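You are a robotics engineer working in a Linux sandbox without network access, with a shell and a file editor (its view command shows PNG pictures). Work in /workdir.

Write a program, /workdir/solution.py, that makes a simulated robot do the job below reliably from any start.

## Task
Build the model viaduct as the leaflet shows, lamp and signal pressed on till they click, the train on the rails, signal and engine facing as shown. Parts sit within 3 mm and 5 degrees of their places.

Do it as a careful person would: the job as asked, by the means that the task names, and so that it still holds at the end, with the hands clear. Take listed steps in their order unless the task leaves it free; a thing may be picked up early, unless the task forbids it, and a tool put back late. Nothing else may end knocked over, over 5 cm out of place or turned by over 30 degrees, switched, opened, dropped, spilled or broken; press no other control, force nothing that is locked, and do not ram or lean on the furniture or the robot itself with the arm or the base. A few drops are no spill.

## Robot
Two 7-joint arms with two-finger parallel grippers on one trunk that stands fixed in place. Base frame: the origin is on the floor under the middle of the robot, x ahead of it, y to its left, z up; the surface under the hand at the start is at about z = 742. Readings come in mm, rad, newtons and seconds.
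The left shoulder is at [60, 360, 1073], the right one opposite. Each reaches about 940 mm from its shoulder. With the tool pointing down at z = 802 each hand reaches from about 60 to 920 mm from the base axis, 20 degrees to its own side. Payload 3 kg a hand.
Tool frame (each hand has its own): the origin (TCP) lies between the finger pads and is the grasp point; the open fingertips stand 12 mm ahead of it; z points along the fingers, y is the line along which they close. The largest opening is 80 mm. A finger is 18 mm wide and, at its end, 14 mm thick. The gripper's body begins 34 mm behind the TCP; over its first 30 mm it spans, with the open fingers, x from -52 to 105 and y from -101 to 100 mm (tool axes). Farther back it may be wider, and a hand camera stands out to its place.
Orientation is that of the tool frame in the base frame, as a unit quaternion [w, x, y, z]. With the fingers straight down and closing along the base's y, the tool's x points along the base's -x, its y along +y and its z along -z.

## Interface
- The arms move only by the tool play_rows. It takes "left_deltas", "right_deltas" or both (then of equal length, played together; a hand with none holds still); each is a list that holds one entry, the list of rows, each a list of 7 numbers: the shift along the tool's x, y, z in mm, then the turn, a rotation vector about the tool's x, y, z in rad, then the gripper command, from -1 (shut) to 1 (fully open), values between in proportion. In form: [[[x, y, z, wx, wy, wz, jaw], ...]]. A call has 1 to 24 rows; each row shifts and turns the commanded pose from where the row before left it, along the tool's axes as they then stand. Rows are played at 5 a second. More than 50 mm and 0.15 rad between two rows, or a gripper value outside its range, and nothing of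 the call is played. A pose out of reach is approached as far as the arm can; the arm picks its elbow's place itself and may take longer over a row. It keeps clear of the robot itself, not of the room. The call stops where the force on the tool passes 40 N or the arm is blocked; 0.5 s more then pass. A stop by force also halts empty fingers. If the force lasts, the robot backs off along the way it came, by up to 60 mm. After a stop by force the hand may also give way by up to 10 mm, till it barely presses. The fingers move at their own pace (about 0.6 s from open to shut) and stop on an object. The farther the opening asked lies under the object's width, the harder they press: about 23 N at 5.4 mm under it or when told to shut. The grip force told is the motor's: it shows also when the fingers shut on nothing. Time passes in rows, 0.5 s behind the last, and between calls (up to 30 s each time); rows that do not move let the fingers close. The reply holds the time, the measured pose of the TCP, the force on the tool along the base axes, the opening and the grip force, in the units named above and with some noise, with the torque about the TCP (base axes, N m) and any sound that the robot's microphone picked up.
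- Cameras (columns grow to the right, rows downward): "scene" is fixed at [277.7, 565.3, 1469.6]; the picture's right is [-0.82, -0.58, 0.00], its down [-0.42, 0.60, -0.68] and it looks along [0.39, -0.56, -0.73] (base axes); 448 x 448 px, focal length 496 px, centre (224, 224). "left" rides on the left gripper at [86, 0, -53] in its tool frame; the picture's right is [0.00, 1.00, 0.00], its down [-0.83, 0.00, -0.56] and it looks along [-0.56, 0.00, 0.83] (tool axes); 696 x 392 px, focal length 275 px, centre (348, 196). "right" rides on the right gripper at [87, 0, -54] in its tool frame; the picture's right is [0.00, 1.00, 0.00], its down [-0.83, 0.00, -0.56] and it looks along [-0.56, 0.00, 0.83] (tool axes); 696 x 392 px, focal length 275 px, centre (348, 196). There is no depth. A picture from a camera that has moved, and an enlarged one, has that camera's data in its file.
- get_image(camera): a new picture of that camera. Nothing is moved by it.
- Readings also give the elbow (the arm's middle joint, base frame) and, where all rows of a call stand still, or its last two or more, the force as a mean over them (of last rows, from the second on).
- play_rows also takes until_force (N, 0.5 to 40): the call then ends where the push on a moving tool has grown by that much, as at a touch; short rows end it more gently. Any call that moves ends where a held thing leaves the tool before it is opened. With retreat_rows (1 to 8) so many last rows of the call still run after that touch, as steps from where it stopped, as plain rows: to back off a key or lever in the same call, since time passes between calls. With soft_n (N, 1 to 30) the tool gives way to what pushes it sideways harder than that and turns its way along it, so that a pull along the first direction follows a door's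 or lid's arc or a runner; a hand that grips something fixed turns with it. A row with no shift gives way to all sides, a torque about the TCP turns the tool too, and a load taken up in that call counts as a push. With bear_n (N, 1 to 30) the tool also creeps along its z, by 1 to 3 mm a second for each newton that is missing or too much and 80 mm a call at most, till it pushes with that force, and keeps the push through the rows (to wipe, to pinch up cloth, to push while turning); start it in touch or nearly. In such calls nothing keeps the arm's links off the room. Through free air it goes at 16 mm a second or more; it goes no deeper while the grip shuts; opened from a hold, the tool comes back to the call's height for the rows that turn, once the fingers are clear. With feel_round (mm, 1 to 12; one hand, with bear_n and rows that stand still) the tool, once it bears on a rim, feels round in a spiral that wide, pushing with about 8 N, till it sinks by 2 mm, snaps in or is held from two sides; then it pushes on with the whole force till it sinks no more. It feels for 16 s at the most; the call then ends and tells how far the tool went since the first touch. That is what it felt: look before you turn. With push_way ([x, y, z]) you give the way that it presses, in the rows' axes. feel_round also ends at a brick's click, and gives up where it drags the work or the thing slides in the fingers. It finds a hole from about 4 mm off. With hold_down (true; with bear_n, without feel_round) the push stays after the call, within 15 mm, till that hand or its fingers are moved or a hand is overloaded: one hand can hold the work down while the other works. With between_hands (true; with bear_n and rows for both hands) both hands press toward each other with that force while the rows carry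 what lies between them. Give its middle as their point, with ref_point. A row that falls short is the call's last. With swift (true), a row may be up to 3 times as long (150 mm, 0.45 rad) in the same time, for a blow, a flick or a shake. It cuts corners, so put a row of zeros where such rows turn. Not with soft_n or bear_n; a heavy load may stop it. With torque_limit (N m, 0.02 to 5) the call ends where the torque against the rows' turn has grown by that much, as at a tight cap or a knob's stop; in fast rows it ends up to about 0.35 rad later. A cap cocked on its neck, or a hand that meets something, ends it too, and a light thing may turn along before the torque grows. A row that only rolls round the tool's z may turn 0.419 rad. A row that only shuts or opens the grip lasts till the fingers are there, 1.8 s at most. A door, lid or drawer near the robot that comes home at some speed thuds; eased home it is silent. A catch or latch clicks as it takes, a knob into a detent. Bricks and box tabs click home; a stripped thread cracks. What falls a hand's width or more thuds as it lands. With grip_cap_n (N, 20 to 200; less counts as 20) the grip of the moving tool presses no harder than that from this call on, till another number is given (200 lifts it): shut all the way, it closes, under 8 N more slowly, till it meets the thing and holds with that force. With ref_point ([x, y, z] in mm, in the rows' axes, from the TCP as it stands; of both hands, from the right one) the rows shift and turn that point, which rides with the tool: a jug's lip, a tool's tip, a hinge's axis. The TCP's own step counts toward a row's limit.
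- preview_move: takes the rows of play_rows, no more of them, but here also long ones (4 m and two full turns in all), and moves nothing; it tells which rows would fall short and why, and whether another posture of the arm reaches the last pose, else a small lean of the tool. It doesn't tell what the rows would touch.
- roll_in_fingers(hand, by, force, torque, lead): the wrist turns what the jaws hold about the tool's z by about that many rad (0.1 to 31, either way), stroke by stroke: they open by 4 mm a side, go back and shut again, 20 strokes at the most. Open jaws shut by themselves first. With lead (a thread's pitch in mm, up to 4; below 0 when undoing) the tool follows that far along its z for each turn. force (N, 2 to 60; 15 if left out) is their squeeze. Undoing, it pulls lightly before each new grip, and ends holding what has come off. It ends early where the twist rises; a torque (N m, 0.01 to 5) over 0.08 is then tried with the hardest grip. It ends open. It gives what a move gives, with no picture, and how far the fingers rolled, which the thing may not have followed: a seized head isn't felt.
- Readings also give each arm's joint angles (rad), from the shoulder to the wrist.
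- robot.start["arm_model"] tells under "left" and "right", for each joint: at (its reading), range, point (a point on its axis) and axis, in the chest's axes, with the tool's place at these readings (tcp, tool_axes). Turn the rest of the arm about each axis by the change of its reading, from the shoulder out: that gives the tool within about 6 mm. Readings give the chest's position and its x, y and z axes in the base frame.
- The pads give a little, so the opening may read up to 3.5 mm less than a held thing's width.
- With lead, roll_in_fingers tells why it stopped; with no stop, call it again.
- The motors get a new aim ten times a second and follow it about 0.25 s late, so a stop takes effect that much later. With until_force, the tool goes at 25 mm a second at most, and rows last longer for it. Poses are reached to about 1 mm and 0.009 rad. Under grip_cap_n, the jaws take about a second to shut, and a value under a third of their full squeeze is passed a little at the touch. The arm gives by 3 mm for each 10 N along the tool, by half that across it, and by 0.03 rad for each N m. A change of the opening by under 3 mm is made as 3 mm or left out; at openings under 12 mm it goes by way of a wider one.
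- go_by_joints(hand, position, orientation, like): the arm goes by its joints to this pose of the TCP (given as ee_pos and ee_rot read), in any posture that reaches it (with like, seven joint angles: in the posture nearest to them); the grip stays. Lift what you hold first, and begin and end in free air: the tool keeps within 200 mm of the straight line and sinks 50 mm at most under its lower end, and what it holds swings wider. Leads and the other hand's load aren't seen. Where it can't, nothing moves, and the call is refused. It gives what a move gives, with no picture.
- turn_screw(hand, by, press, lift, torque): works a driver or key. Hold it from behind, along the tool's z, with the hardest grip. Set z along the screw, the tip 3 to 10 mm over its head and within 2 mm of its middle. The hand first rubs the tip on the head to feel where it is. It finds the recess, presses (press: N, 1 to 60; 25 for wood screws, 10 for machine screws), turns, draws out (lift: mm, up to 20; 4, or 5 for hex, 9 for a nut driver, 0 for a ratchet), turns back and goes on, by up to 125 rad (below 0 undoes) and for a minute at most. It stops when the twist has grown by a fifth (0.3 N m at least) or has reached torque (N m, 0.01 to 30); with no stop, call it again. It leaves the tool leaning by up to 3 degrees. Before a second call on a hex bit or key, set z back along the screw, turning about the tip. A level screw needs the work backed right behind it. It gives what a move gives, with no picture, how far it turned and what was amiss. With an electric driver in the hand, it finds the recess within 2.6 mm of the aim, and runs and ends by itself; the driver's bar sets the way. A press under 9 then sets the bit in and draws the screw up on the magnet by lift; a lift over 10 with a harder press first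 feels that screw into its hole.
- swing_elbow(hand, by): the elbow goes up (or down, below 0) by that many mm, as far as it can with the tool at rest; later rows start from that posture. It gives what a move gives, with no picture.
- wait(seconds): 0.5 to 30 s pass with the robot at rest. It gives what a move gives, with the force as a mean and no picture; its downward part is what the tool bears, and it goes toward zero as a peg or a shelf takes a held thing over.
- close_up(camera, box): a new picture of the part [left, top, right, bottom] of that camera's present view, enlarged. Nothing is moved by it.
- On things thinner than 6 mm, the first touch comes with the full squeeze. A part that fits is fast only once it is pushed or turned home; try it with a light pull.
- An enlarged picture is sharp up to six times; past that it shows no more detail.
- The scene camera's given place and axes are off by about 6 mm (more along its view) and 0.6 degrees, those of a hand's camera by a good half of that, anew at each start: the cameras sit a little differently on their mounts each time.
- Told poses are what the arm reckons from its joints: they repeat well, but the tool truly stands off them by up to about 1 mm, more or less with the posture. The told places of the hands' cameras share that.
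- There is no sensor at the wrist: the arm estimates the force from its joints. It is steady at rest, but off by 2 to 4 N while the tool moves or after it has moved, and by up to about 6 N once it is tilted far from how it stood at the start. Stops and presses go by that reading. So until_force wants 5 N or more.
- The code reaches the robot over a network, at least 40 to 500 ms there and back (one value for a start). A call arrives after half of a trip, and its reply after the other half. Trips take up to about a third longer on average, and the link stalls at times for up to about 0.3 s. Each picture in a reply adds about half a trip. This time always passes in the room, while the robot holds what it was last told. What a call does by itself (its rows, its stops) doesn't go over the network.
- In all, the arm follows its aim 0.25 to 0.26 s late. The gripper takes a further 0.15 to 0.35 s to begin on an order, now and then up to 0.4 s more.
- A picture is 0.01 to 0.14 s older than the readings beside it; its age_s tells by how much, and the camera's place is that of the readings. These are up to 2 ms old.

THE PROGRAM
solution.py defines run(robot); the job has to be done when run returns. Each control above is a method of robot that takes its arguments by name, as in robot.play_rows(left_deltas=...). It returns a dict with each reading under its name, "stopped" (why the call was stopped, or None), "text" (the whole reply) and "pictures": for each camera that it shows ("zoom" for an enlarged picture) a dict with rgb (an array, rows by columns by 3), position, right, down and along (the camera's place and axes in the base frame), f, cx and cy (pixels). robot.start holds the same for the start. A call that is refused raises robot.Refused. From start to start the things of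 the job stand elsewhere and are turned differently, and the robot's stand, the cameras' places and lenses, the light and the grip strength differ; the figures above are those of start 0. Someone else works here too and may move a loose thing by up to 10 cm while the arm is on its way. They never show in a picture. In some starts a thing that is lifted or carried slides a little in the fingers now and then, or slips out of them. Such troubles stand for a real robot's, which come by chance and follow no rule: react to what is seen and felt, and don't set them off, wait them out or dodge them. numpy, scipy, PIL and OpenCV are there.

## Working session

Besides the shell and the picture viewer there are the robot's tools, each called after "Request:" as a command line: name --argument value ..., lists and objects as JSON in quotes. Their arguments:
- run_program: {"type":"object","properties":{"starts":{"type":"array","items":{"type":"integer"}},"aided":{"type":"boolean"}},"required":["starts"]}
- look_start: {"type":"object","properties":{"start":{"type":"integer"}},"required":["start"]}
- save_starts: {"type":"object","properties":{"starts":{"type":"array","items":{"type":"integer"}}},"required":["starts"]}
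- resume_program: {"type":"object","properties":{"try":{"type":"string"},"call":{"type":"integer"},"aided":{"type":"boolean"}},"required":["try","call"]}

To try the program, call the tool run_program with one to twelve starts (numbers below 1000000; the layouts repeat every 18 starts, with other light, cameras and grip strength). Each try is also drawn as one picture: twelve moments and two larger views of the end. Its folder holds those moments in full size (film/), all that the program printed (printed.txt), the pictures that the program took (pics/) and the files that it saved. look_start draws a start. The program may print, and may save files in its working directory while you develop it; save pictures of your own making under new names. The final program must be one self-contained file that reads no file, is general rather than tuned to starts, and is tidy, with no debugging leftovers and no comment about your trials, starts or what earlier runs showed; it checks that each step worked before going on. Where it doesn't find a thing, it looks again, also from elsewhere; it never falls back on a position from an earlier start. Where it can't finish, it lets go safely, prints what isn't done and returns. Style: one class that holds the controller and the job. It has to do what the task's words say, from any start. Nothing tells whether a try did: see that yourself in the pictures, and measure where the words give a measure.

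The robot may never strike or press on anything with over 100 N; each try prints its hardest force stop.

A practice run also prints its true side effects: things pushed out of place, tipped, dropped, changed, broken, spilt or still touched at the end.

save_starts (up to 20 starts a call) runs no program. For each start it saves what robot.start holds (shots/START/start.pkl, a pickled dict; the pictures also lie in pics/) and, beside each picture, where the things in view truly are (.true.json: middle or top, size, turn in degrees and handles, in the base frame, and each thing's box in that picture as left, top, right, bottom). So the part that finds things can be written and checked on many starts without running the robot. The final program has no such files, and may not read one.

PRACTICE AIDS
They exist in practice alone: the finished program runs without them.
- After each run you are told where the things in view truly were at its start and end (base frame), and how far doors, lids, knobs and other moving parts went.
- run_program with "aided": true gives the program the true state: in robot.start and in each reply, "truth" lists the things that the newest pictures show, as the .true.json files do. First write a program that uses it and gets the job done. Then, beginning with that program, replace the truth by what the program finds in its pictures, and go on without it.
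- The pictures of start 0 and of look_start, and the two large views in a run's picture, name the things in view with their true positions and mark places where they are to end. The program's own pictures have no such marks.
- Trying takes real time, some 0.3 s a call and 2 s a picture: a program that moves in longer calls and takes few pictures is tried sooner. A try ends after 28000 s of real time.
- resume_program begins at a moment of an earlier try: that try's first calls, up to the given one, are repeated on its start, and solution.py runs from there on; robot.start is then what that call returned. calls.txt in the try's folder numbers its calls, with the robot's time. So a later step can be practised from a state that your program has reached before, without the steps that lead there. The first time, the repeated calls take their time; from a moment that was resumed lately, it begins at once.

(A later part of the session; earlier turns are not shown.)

```bash
cd /workdir; ls; wc -l src/*.py; cat src/00_head.py src/10_solids.py
```

```text
build.py
cal.pkl
d1.py
d10.py
d11.py
d12.py
d13.py
d14.py
d15.py
d16.py
d2.py
d3.py
d4.py
d5.py
d6.py
d7.py
d8.py
d9.py
debug.py
dev.py
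dims.py
ed.py
lg.sh
lib0.py
mkset.py
mkset2.py
o1.txt
o2.txt
pics
runs
sheet.py
shots
showfit.py
sim.py
sm.sh
solution.py
src
src_013
src_015
src_018
start0
t_col.py
t_col2.py
t_det.py
t_dims.py
t_false.py
t_far.py
t_feat.py
t_feat2.py
t_hut.py
t_ik.py
t_leaf.py
t_load.py
t_miss.py
t_plan.py
t_refit.py
t_score.py
t_score2.py
t_score3.py
t_surv.py
t_surv2.py
t_why.py
tab.py
v
zoomfit.py
    85 src/00_head.py
   190 src/10_solids.py
   175 src/20_kit.py
   164 src/30_fit.py
   330 src/35_find.py
    55 src/40_arm.py
   324 src/50_grasp.py
   821 src/60_job.py
  2144 total
"""Builds the model viaduct: finds the parts with the hand cameras and puts them in, step by step."""
from collections import Counter
from contextlib import suppress
from functools import cache, partial
from itertools import combinations, islice, product, repeat
from types import SimpleNamespace

import cv2
import numpy as np
from scipy import ndimage
from scipy.optimize import least_squares
from scipy.spatial import ConvexHull, cKDTree
from scipy.spatial.transform import Rotation

TABLE_Z = 742.0
X, Y, Z = np.eye(3)
ELBOW_UP = np.array([0.0, 0.2, 0.0, 1.9, 0.0, 1.0, 0.0])
STRETCHED_ELBOW = 0.47


# ---------------------------------------------------------------- poses (4 x 4, mm)

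def pose(position=(0, 0, 0), rotation=None):
    out = np.eye(4)
    out[:3, 3] = position
    if rotation is not None:
        out[:3, :3] = rotation
    return out


def turn(axis, degrees):
    return Rotation.from_rotvec(np.asarray(axis, float) * np.radians(degrees)).as_matrix()


def inverse(frame):
    return pose(-frame[:3, :3].T @ frame[:3, 3], frame[:3, :3].T)


def apply(frame, points):
    return np.asarray(points, float) @ frame[:3, :3].T + frame[:3, 3]


def shifted(frame, shift):
    return pose(frame[:3, 3] + shift, frame[:3, :3])


def twisted(frame, twist, about):
    """The frame turned by the rotation vector twist[3:] about a point, then shifted by twist[:3]."""
    rotation = Rotation.from_rotvec(twist[3:]).as_matrix()
    return pose(about + twist[:3] - rotation @ about, rotation) @ frame


def rotation_between(a, b):
    """Rotation vector that takes frame a's axes to frame b's."""
    return Rotation.from_matrix(b[:3, :3] @ a[:3, :3].T).as_rotvec()


def twist_between(a, b):
    """Shift and rotation vector that take frame a to frame b."""
    return np.r_[b[:3, 3] - a[:3, 3], rotation_between(a, b)]


def angle_between(a, b):
    return np.degrees(np.linalg.norm(rotation_between(a, b)))


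def unit(vectors):
    return vectors / np.maximum(np.linalg.norm(vectors, axis=-1, keepdims=True), 1e-9)


def upright_like(frame, other):
    """The frame turned about its own z to head the way the other does."""
    x = other[:3, 0] @ frame[:3, :3]
    return frame @ pose(rotation=turn(Z, np.degrees(np.arctan2(x[1], x[0]))))


def nearest_on_way(poses, frame):
    """The pose on the way through the poses that is nearest to the frame."""
    weight = np.repeat([1.0, 30.0], 3)
    candidates = []
    for a, b in zip(poses, poses[1:]):
        row, done = twist_between(a, b) * weight, twist_between(a, frame) * weight
        part = row * np.clip(row @ done / max(row @ row, 1e-9), 0, 1)
        candidates.append((np.linalg.norm(done - part), twisted(a, part / weight, a[:3, 3])))
    return min(candidates, key=lambda item: item[0])[1]
# ---------------------------------------------------------------- shapes made of convex solids

def solid(points, paint, top=None):
    """Convex hull of the points; 'top' is the paint of the faces that look up."""
    points = np.array(points, float)
    planes = []
    for plane in ConvexHull(points).equations:
        if not any(np.allclose(plane, other, atol=1e-4) for other in planes):
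            planes.append(plane)
    planes = np.array(planes)
    on_plane = np.abs(points @ planes[:, :3].T + planes[:, 3]) < 1e-3
    edges = []
    for f, g in combinations(range(len(planes)), 2):
        shared = np.flatnonzero(on_plane[:, f] & on_plane[:, g])
        if len(shared) == 2:
            edges.append((*shared, f, g))
    paints = [top if top and plane[2] > 0.6 else paint for plane in planes]
    return SimpleNamespace(points=points, planes=planes, edges=edges, on_plane=on_plane, paints=paints)


def box(xs, ys, zs, paint, top=None):
    return solid(list(product(xs, ys, zs)), paint, top)


def block(length, width, zs, paint, top=None, at=(0, 0), chamfer=(0, 0)):
    """Upright box about a centre, with its lower and upper edges chamfered."""
    levels = [(zs[0] + chamfer[0], 0), (zs[1] - chamfer[1], 0)]
    levels += [(z, cut) for z, cut in zip(zs, chamfer) if cut]
    return solid([(at[0] + a * (length / 2 - cut), at[1] + b * (width / 2 - cut), z)
                  for z, cut in levels for a in (-1, 1) for b in (-1, 1)], paint, top)


def lathe(profile, paint, at=(0, 0), sides=8, along_x=False):
    """Body turned from (radius, height) pairs about an upright axis, or about one along x at (y, z)."""
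    angles = (np.arange(sides) + 0.5) * 2 * np.pi / sides
    points = np.array([(at[0] + r * np.cos(a), at[1] + r * np.sin(a), h) for r, h in profile for a in angles])
    return solid(points[:, [2, 0, 1]] if along_x else points, paint)


def plate(xs, ys, zs, pockets, paint, top=None):
    """Slab with rectangular holes (x, y, length, width) through it, as a list of boxes."""
    cuts = sorted({*xs, *(x + s * length / 2 for x, _, length, _ in pockets for s in (-1, 1))})
    boxes = []
    for x0, x1 in zip(cuts, cuts[1:]):
        stops = sorted([*ys] + [y + s * width / 2 for x, y, length, width in pockets for s in (-1, 1)
                                if abs((x0 + x1) / 2 - x) < length / 2])
        boxes += [box((x0, x1), span, zs, paint, top) for span in zip(stops[::2], stops[1::2])
                  if span[1] - span[0] > 0.01]
    return boxes


def stack_planes(solids):
    planes = np.zeros((len(solids), max(len(s.planes) for s in solids), 4))
    planes[..., 3] = -1e6
    for row, s in zip(planes, solids):
        row[:len(s.planes)] = s.planes
    return planes


def clearance(planes, points):
    """Distance of each point from each solid: below zero inside, somewhat too small near corners."""
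    flat = planes.reshape(-1, 4)
    return (points @ flat[:, :3].T + flat[:, 3]).reshape(len(points), *planes.shape[:2]).max(2)


def hidden(planes, points, eye, skin=0.25):
    """Which points have a solid between them and the eye."""
    flat = planes.reshape(-1, 4)
    size = (len(points), *planes.shape[:2])
    ray = unit(eye - points)
    height = ((points + skin * ray) @ flat[:, :3].T + flat[:, 3] + 0.02).reshape(size)
    slope = (ray @ flat[:, :3].T).reshape(size)
    crossing = -height / np.where(np.abs(slope) < 1e-9, 1e-9, slope)
    enter = np.where(slope <= -1e-9, crossing, 0).max(2).clip(0)
    leave = np.where(slope > -1e-9, crossing, np.inf).min(2)
    return (enter < np.minimum(leave, np.linalg.norm(eye - points, axis=1)[:, None])).any(1)


def edge_samples(solids, planes, spacing):
    """Short pieces of the edges that show: middle, half length as a vector, both face normals, crispness."""
    def occupant(points):
        inside = clearance(planes, points) < 0
        return np.where(inside.any(1), inside.argmax(1), -1)

    rows, source = [], []
    for number, s in enumerate(solids):
        for i, j, f, g in s.edges:
            a, b = s.points[i], s.points[j]
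            count = max(1, round(np.linalg.norm(b - a) / spacing))
            share = (np.arange(count) + 0.5) / count
            middles = a + np.outer(share, b - a)
            normals = s.planes[[f, g], :3]
            buried, seamless, repainted = np.ones(count, bool), np.zeros(count, bool), np.zeros(count, bool)
            for face, normal, other in ((f, *normals), (g, *normals[::-1])):
                onward = 0.2 * unit(other - normal * (other @ normal))
                covered = occupant(middles - onward + 0.05 * normal) >= 0
                buried &= covered
                beyond = occupant(middles + onward - 0.05 * normal)
                flush = (beyond >= 0) & (occupant(middles + onward + 0.05 * normal) < 0) & ~covered
                for k in np.flatnonzero(flush):
                    neighbour = solids[beyond[k]]
                    same = neighbour.paints[np.argmax(neighbour.planes[:, :3] @ normal)] == s.paints[face]
                    seamless[k] |= same or beyond[k] < number
                    repainted[k] |= not same
            crisp = 1.0 if s.paints[f] != s.paints[g] else 0.5 * (normals[0] @ normals[1] < 0.5)
            for k in np.flatnonzero(~buried & ~seamless):
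                rows.append([*middles[k], *(b - a) * 0.42 / count, *normals.ravel(), max(crisp, repainted[k])])
                source.append((number, i, j, share[k]))
    rows = np.array(rows)
    return SimpleNamespace(points=rows[:, :3], half=rows[:, 3:6], normals=rows[:, 6:12].reshape(-1, 2, 3),
                           crisp=rows[:, 12], source=source)


def face_samples(solids, planes, spacing):
    """Evenly strewn points of the outer surface, with normal and paint."""
    random = np.random.default_rng(0)
    points, normals, paints = [], [], []
    for s in solids:
        for f, plane in enumerate(s.planes):
            corners = s.points[s.on_plane[:, f]]
            u = unit(corners[1] - corners[0])
            axes = np.array([u, np.cross(plane[:3], u)])
            flat = (corners - corners[0]) @ axes.T
            grid = np.array(list(product(*(np.arange(low + spacing * random.random(), high, spacing)
                                           for low, high in zip(flat.min(0), flat.max(0)))))).reshape(-1, 2)
            spots = corners[0] + grid @ axes
            spots = spots[(spots @ s.planes[:, :3].T + s.planes[:, 3]).max(1) < 1e-3]
            spots = spots[clearance(planes, spots + 0.1 * plane[:3]).min(1) > 0]
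            points += list(spots)
            normals += [plane[:3]] * len(spots)
            paints += [s.paints[f]] * len(spots)
    return SimpleNamespace(points=np.array(points), normals=np.array(normals), paints=np.array(paints))


def body(solids):
    """Just enough of a shape to block a view or bump into things."""
    corners = np.vstack([s.points for s in solids])
    low, high = corners.min(0), corners.max(0)
    return SimpleNamespace(solids=solids, planes=stack_planes(solids), corners=corners, low=low, high=high,
                           centre=(low + high) / 2, radius=np.linalg.norm(high - low) / 2)


def shape(solids, spacing):
    """A body with samples of its edges and faces, so that it can be fitted to pictures."""
    form = body(solids)
    form.edges = edge_samples(solids, form.planes, spacing)
    form.faces = face_samples(solids, form.planes, spacing * 0.8)
    form.skin = np.vstack([form.corners, form.edges.points, form.faces.points[::2]])
    form.members = [(form, pose())]
    return form


def assembly(members):
    """Several (shape, pose) pairs as one shape, good for fitting its edges."""
    def gathered(field, moved):
        return np.concatenate([moved(frame, getattr(form.edges, field)) for form, frame in members])

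    def turned(frame, vectors):
        return vectors @ frame[:3, :3].T

    edges = SimpleNamespace(points=gathered('points', apply), half=gathered('half', turned),
                            normals=gathered('normals', turned), crisp=gathered('crisp', lambda _, crisp: crisp))
    low, high = edges.points.min(0), edges.points.max(0)
    return SimpleNamespace(edges=edges, members=members, centre=(low + high) / 2, radius=np.linalg.norm(high - low) / 2)


def gap_between(form, frame, cloud, limit):
    """The least distance, up to the limit, from a shape to a cloud of points."""
    local = (cloud - frame[:3, 3]) @ frame[:3, :3]
    for axis in (2, 0, 1):
        local = local[(local[:, axis] > form.low[axis] - limit) & (local[:, axis] < form.high[axis] + limit)]
    return min(limit, clearance(form.planes, local).min()) if len(local) else limit


def height_over_table(form, frames):
    """The height of a shape's lowest corner, for one pose or an array of them."""
    return (frames[..., 2, :3] @ form.corners.T).min(-1) + frames[..., 2, 3] - TABLE_Z


def farthest_apart(form, a, b):
    """How far any corner of a shape lies apart in two poses."""
    return np.linalg.norm(apply(a, form.corners) - apply(b, form.corners), axis=1).max()


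def sits_at(kind, frame, goal):
    """Whether a part sits well within the job's bounds of a pose, or of one that looks the same."""
    if kind.name == 'lamp':
        goal = upright_like(goal, frame)
    near = np.linalg.norm(apply(frame, kind.centre) - apply(goal, kind.centre)) < 2.5
    return near and min(angle_between(frame, goal @ twin) for twin in kind.symmetry) < 4
```

```bash
cd /workdir; cat src/20_kit.py src/30_fit.py
```

```text
# ---------------------------------------------------------------- the kit
# Each part's origin is the middle of its underside; x runs along the viaduct and z up.

def base_solids():
    solids = [block(270, 120, (0, 7), 'black'), box((-18, 18), (-60, 60), (7, 8.2), 'water')]
    for side in (-1, 1):
        xs = sorted((18 * side, 135 * side))
        pockets = [(35 * side, 0, 24.8, 40.8), (107 * side, 0, 28.8, 40.8)] + [(-70, -44, 30.8, 20.8)] * (side < 0)
        solids.append(box(xs, (-60, 60), (7, 10), 'earth', 'cream'))
        solids += plate(xs, (-60, 60), (10, 16), pockets, 'earth', 'grass')
    return solids


def pier_solids():
    return [block(24, 40, (0, 4.8), 'stone', chamfer=(1.2, 0)), block(19.8, 35.8, (4.8, 50), 'brick'),
            block(28, 44, (50, 54), 'stone', 'cream'), *plate((-14, 14), (-22, 22), (54, 59), [(0, 0, 20.8, 36.8)], 'stone')]


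def abutment_solids():
    return [block(28, 40, (0, 4.6), 'stone', chamfer=(1.2, 0)), block(23.8, 35.8, (4.6, 50), 'brick'),
            box((-16, 14), (-22, 22), (50, 54), 'stone', 'cream'),
            *plate((-16, 14), (-22, 22), (54, 59), [(-6.9, 0, 11, 36.8)], 'stone'),
            block(13, 35.9, (59, 90), 'brick', at=(5.45, 0)), block(13, 35.9, (90, 94), 'stone', at=(5.45, 0), chamfer=(0, 1.2))]


def hut_solids():
    roof = [(x, y, z) for x in (-15.4, 15.4) for y, z in ((-10.8, 22.2), (10.8, 22.2), (0, 31.1))]
    return [block(30, 20, (0, 6), 'earth', chamfer=(1, 0)), block(29.6, 19.9, (6, 22.2), 'wall'),
            block(5.4, 20.1, (6, 19), 'door'), solid(roof, 'wall', 'slate')]


def arch_solids():
    solids = [*plate((-34.55, 34.55), (-18, 18), (34.1, 40), [(0, 0, 17.6, 17.6)], 'red')]
    vault = [(25 * np.cos(a), 5 + 25 * np.sin(a)) for a in np.radians(np.linspace(0, 180, 9))]
    for (x0, z0), (x1, z1) in zip(vault, vault[1:]):
        solids.append(solid([(x, y, z) for y in (-17.9, 17.9) for x, low in ((x0, z0), (x1, z1)) for z in (low, 34.1)], 'brick'))
    for side in (-1, 1):
        solids.append(block(9.5, 36, (0, 4.9), 'stone', at=(29.75 * side, 0), chamfer=(1.2, 0)))
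        solids.append(block(9.5, 35.8, (4.9, 34.1), 'brick', at=(29.75 * side, 0)))
    return solids


def deck_solids():
    pockets = [(0, 0, 200.8, 25), (0, 21.5, 170.8, 8.6), (0, -21.5, 170.8, 8.6)]
    return [*(block(16, 16, (0, 5), 'stone', at=(x, 0), chamfer=(1.2, 0)) for x in (-70, 0, 70)),
            block(242, 58.2, (5, 11), 'stone', 'cream'), *plate((-121, 121), (-29.1, 29.1), (11, 15), pockets, 'stone'),
            *(lathe([(2.5, 15), (2.5, 20.3), (1.4, 22)], 'brass', (x, 21.5), 12) for x in (-103, 103))]


def track_solids():
    return [block(200, 24.2, (0, 9), 'ballast', chamfer=(1.2, 0)),
            *(block(200, 2.1, (9, 11.5), 'black', 'steel', at=(0, y)) for y in (-8.1, 8.1))]


def parapet_solids():
    return [block(170, 7.9, (0, 16.4), 'brick', chamfer=(1, 0)), block(170, 8.2, (16.4, 18.4), 'stone')]


def post_foot(paint):
    return [solid(lathe([(7.5, 0), (7.5, 8)], paint).points @ turn(Z, 22.5), paint), lathe([(7.5, 8), (7.5, 13), (2.9, 16)], paint)]


def lamp_solids():
    return [*post_foot('dark green'), lathe([(2.45, 16), (2, 38)], 'dark green'),
            lathe([(2.6, 38), (4.7, 45)], 'glass'), lathe([(5.2, 45), (0.8, 49)], 'dark green')]


def signal_solids():
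    return [*post_foot('white'), lathe([(2.45, 16), (2, 51.5)], 'white'), lathe([(2.6, 51.5), (0.3, 55.5)], 'black'),
            *(box(xs, (-3.2, -2), (43.6, 48.2), paint) for xs, paint in (((-15, -12), 'scarlet'), ((-12, -9.6), 'white'), ((-9.6, 2.6), 'scarlet')))]


def wheels(xs):
    return [solid([(x + 6 * np.cos(a), y + side, 6 + 6 * np.sin(a)) for a in np.radians(range(0, 360, 30)) for side in (-1.2, 1.2)], 'black')
            for x in xs for y in (-7.5, 7.5)]


def wagon_solids():
    return [block(43.8, 23.9, (9.2, 12.6), 'black'), block(44.2, 23.9, (12.6, 25.4), 'yellow', 'load'), *wheels((-11, 11)),
            *(block(1, 22.2, (6.3, 12.5), 'scarlet', at=(x, 0)) for x in (-21.8, 21.8))]


def engine_solids():
    roof = [(x, side * y, z) for x in (-25.9, -8.9) for side in (-1, 1) for y, z in ((12.4, 36.3), (6.5, 38.7))]
    return [block(52.6, 24, (10.8, 13.6), 'black'), block(30, 12.6, (4, 10.8), 'black'), *wheels((-13, 13)),
            box((-24.7, -9.9), (-12.3, 12.3), (13.6, 36.3), 'green'), solid(roof, 'black'),
            box((-9.9, 14), (-12, 12), (13.6, 23.9), 'green'), lathe([(7.6, -9.9), (7.6, 18)], 'green', (0, 23.2), 12, True),
            lathe([(7.6, 18), (7.6, 24.7)], 'black', (0, 23.2), 12, True),
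            lathe([(3.8, 29), (3.8, 33.2), (1.9, 35.2)], 'brass', (4, 0)), lathe([(2.2, 29), (2.9, 39)], 'black', (21.2, 0)),
            *(block(0.7, 22.1, (7.8, 13.5), 'scarlet', at=(x, 0)) for x in (-26.65, 26.65))]


def resting_poses(form, symmetry):
    """The ways a shape can lie on a flat top, each as a pose with the shape's centre over the origin."""
    hulls = [ConvexHull(s.points) for s in form.solids]
    mass_centre = np.average([h.points.mean(0) for h in hulls], axis=0, weights=[h.volume for h in hulls])
    facets = ConvexHull(form.corners).equations
    heights = -(facets[:, :3] @ mass_centre + facets[:, 3])
    downs = []
    for down in (-Z, X, -X, Y, -Y, Z):
        for _ in range(20):
            down = facets[np.argmax(facets[:, :3] @ down / heights), :3]
        sole = form.corners[form.corners @ down > (form.corners @ down).max() - 0.3]
        steady = np.ptp(sole, axis=0).max() > 0.25 * np.ptp(form.corners @ down)
        if steady and all(down @ twin[:3, :3] @ other < 0.95 for other in downs for twin in symmetry):
            downs.append(down)
    poses = []
    for down in downs:
        rotation = Rotation.align_vectors([-Z], [down])[0].as_matrix()
        middle = rotation @ form.centre
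        poses.append(pose((-middle[0], -middle[1], -(form.corners @ rotation[2]).min()), rotation))
    return poses


def make_kind(name, solids, fold=1, spacing=4.0):
    """A kind of part: its shape, the turns about z that leave it looking the same, and its ways to lie."""
    kind = shape(solids, spacing)
    kind.name = name
    kind.symmetry = [pose(rotation=turn(Z, 360 * i / fold)) for i in range(fold)]
    kind.rests = resting_poses(kind, kind.symmetry)
    kind.pinches = cache(partial(pinches_of, kind))
    return kind


def make_kit():
    kinds = [make_kind('base', base_solids(), spacing=5),
             make_kind('abutment', abutment_solids()), make_kind('pier', pier_solids(), 2),
             make_kind('hut', hut_solids(), 2, 3), make_kind('arch', arch_solids(), 2),
             make_kind('deck', deck_solids()), make_kind('track', track_solids(), 2),
             make_kind('parapet', parapet_solids(), 2), make_kind('lamp', lamp_solids(), 8, 2.5),
             make_kind('signal', signal_solids(), spacing=2.5), make_kind('wagon', wagon_solids(), 2, 3),
             make_kind('engine', engine_solids(), spacing=3)]
    return {kind.name: kind for kind in kinds}


# The leaflet's steps in their order: the part, its place on the base, and its turn about z there.
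STEPS = [('abutment', (-107, 0, 10), 180), ('abutment', (107, 0, 10), 0), ('pier', (-35, 0, 10), 0), ('pier', (35, 0, 10), 0),
         ('hut', (-70, -44, 10), 0), ('arch', (-70, 0, 64), 0), ('arch', (70, 0, 64), 0), ('arch', (0, 0, 64), 0),
         ('deck', (0, 0, 99), 0), ('track', (0, 0, 110), 0), ('parapet', (0, 21.5, 110), 0), ('parapet', (0, -21.5, 110), 0),
         ('lamp', (-103, 21.5, 114), 0), ('signal', (103, 21.5, 114), 0), ('wagon', (-36, 0, 119.6), 0), ('engine', (36, 0, 119.6), 0)]
POSTS = ('lamp', 'signal')


# ---------------------------------------------------------------- the hand, in the tool frame

def finger_solids(gap, grown=0.0):
    """Pad, slanting shank and root of both fingers."""
    sections = [(9, [(12, 0, 14.5), (-8, 0, 15.5)]), (10, [(-6, 8, 14.5), (-23, 17, 26.5)]),
                (10.5, [(-23, 10.5, 26.5), (-36, 10.5, 26.5)])]
    return [solid([(a * (half + grown), side * (gap / 2 + y), z + grown * (z > 0)) for a in (-1, 1)
                   for z, inner, outer in levels for y in (inner - grown, outer + grown)], 'black')
            for side in (-1, 1) for half, levels in sections]


def hand_body_solids():
    """Palm, the box on its back, the camera on its stalk, and the wrist."""
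    camera = [(75, -66), (92, -48), (113, -62), (97, -84), (30, -98), (30, -85)]
    return [solid([(a * x, b * y, z) for x, y, z in ((20, 101, -34), (32, 104, -102)) for a in (-1, 1) for b in (-1, 1)], 'white'),
            box((-52, -20), (-17, 17), (-84, -44), 'black'),
            solid([(x, y, z) for x, z in camera for y in (-16, 16)], 'black'),
            lathe([(52, -270), (50, -100)], 'white'), box((0, 80), (-80, 80), (-160, -110), 'white')]


@cache
def fingers(gap, grown=0.0):
    return body(finger_solids(gap, grown))


@cache
def hand_skin(gap):
    return np.vstack([shape(hand_body_solids(), 12).skin, shape(finger_solids(gap), 6).skin])


HAND_BODY = body(hand_body_solids())
LENS = np.array([86.0, 0.0, -53.0])
# ---------------------------------------------------------------- fitting a shape to pictures

def project(view, points):
    """Pixel (array) coordinates of the points, and their depth."""
    local = (points - view.camera[:3, 3]) @ view.camera[:3, :3]
    depth = np.maximum(local[..., 2], 1e-3)
    return local[..., :2] / depth[..., None] * view.f + view.centre, depth


def in_picture(view, pixels, margin=0):
    size = np.array(view.image.shape[1::-1]) - 1
    return ((pixels > margin) & (pixels < size - margin)).all(-1)


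def lookup(image, pixels):
    grid = pixels.reshape(len(pixels), -1, 2).astype(np.float32)
    values = cv2.remap(image, grid, None, cv2.INTER_LINEAR, borderMode=cv2.BORDER_REPLICATE)
    return values.reshape(pixels.shape[:-1] + image.shape[2:])


def unblocked(view, points, bodies):
    """Which points the view sees past the given (shape, pose) pairs and past the hand's own parts."""
    eye = view.camera[:3, 3]
    free = np.ones(len(points), bool)
    rays = unit(points - eye)
    for form, frame in [*bodies, *view.blockers]:
        middle = apply(frame, form.centre) - eye
        near = free & (np.linalg.norm(np.cross(rays, middle), axis=1) < form.radius)
        if near.any():
            back = inverse(frame)
            free[near] = ~hidden(form.planes, apply(back, points[near]), apply(back, eye))
    return free


def trace_edges(view, form, frame, others, reach, width):
    """Looks across each visible edge piece, 'reach' mm to both sides, for colour steps 'width' mm wide.

    Gives per piece its step strength at evenly spaced offsets, and how a move of the shape shifts it.
    """
    edges = form.edges
    points = apply(frame, edges.points)
    half = edges.half @ frame[:3, :3].T
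    ray = unit(points - view.camera[:3, 3])
    facing = np.einsum('nkj,nj->nk', edges.normals, ray @ frame[:3, :3]) < 0
    weight = np.where(facing.all(1), edges.crisp, facing.any(1))
    across = np.cross(half, ray)
    weight = weight * np.minimum(np.linalg.norm(across, axis=1), 2.0)
    pixels, depth = project(view, points)
    keep = np.flatnonzero((weight > 0.1) & in_picture(view, pixels, 4) & (depth > 20))
    keep = keep[unblocked(view, points[keep], [*((member, frame @ place) for member, place in form.members), *others])]
    if len(keep) == 0:
        return None
    points, half, across, pixels = points[keep], half[keep], unit(across[keep]), pixels[keep]
    pixel_size = np.median(depth[keep]) / view.f
    step = max(0.7 * pixel_size, width / 3)
    wide = max(2, round(width / step))
    count = max(4, round(reach / step))
    offsets = np.arange(-count - wide, count + wide + 1) * step
    along = (project(view, points + half)[0] - pixels)[:, None, None]
    sideways = (project(view, points + across)[0] - pixels)[:, None, None]
    grid = pixels[:, None, None] + offsets[:, None, None] * sideways + np.linspace(-1, 1, 7)[:, None] * along
    profile = lookup(view.image, grid).mean(2)
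    kernel = np.sin(np.linspace(-np.pi, np.pi, 2 * wide + 3))[1:-1]
    change = ndimage.correlate1d(profile, kernel / kernel.clip(0).sum(), axis=1)[:, wide:-wide]
    brighter = change.mean(2, keepdims=True)
    strength = np.sqrt(brighter[..., 0] ** 2 + 3 * ((change - brighter) ** 2).sum(2))
    lever = points - apply(frame, form.centre)
    return SimpleNamespace(strength=strength, offsets=offsets[wide:-wide], step=step, weight=weight[keep],
                           jacobian=np.hstack([across, np.cross(lever, across)]), index=keep, pixels=pixels)


def trace_all(views, form, frame, others, reach, width):
    traces = [trace_edges(view, form, frame, others, reach, width) for view in views]
    return [trace for trace in traces if trace is not None]


def nearest_steps(trace, expected, spread):
    """Per edge piece the offset of the best colour step near the expected one, and how far to trust it."""
    s = trace.strength
    peak = (s[:, 1:-1] >= s[:, :-2]) & (s[:, 1:-1] > s[:, 2:])
    bend = np.minimum(s[:, :-2] - 2 * s[:, 1:-1] + s[:, 2:], -1e-6)
    where = trace.offsets[1:-1] + trace.step * (0.5 * (s[:, :-2] - s[:, 2:]) / bend).clip(-0.5, 0.5)
    clear = s[:, 1:-1] ** 2 / (s[:, 1:-1] ** 2 + 0.07 ** 2)
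    nearness = 1 / (1 + ((where - expected[:, None]) / spread) ** 2) ** 2
    best = (peak * clear * nearness * s[:, 1:-1] ** 0.3).argmax(1)
    rows = np.arange(len(s))
    return where[rows, best], (peak * clear * nearness)[rows, best]


def slide_to_edges(views, form, frame, others, moves, reach):
    """Tries all combinations of the moves (twists at their largest) and keeps the one that suits the edges best."""
    traces = trace_all(views, form, frame, others, 1.6 * reach, max(0.6, reach / 5))
    if not traces:
        return frame
    twists = np.array(list(product(np.linspace(-1, 1, 15), repeat=len(moves)))) @ moves
    score = 0
    for trace in traces:
        clear = trace.strength / (trace.strength + 0.12)
        clear -= clear.mean(1, keepdims=True)
        column = np.rint((twists @ trace.jacobian.T - trace.offsets[0]) / trace.step).astype(int)
        score = score + clear[np.arange(len(clear)), column.clip(0, clear.shape[1] - 1)] @ trace.weight
    return twisted(frame, twists[np.argmax(score)], apply(frame, form.centre))


def share_found(form, traces, found):
    """The share of the edges that were found; those of each direction count, so that a few long lines won't do."""
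    weight = np.concatenate([trace.weight for trace in traces])
    direction = np.abs(form.edges.half[np.concatenate([trace.index for trace in traces])]).argmax(1)
    amount = np.bincount(direction, weight)
    share = (np.bincount(direction, weight * found) + 2 * np.average(found, weights=weight)) / (amount + 2)
    return np.exp(np.average(np.log(share + 0.01), weights=amount ** 0.35))


def snap_to_edges(views, form, frame, others, stiffness, prior=None, spreads=(1.0, 0.5, 0.25)):
    """Least squares fit of the pose to the edges; 'stiffness' (6 x 6) ties it to the prior pose.

    Gives the pose, the share of the edges that were found, and the information matrix of the fit.
    """
    prior = frame if prior is None else prior
    support, information = 0.0, np.zeros((6, 6))
    for spread in spreads:
        traces = trace_all(views, form, frame, others, 3 * spread, 0.6 * spread)
        if not traces:
            break
        centre = apply(frame, form.centre)
        drift = np.r_[centre - apply(prior, form.centre), rotation_between(prior, frame)]
        twist = np.zeros(6)
        for _ in range(5):
            information, pull, found = np.zeros((6, 6)), np.zeros(6), []
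            for trace in traces:
                noise = max(spread, 1.2 * trace.step)
                where, trust = nearest_steps(trace, trace.jacobian @ twist, noise)
                weighted = trace.jacobian.T * (trust * trace.weight) / (4 * noise ** 2)
                information += weighted @ trace.jacobian
                pull += weighted @ where
                found.append(np.minimum(1, 2.5 * trust))
            twist = np.linalg.solve(information + stiffness, pull - stiffness @ drift)
        frame = twisted(frame, twist, centre)
        support = share_found(form, traces, np.concatenate(found))
    return frame, support, information


def stiffness_of(shifts, degrees, axes=np.eye(3)):
    """Inverse covariance of a pose known to within the given shifts and turns along the given axes."""
    both = np.kron(np.eye(2), axes)
    return both @ np.diag(np.r_[shifts, np.radians(degrees)] ** -2.0) @ both.T


def sureness_of(support, colour, showing=1.0):
    """How sure a fit is, 0 to 1, from the share of its edges that were found, its colours, and how much of it shows."""
    return support ** 2 * colour ** 0.5 * min(1.0, 0.4 + showing)


def fit_in_hand(view, kind, frame, others, reach):
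    """Fits a part that may have slid or swung between the pads by 'reach' mm; gives its pose and how sure that is."""
    axes = view.tool[:3, :3]
    if reach:
        swing = min(reach / kind.radius, 0.3) * axes[:, 1]
        lever = apply(frame, kind.centre) - view.tool[:3, 3]
        moves = np.array([np.r_[reach * axes[:, 0], 0, 0, 0], np.r_[reach * axes[:, 2], 0, 0, 0], np.r_[np.cross(swing, lever), swing]])
        frame = slide_to_edges([view], kind, frame, others, moves, reach)
    stiffness = stiffness_of((3, 1, 3) if reach else (1.5, 1, 0.4), (1, 4, 20 if kind.name in POSTS else 1), axes)
    frame, support, _ = snap_to_edges([view], kind, frame, others, stiffness)
    return frame, sureness_of(support, colour_match([view], kind, frame, others)[0])
```

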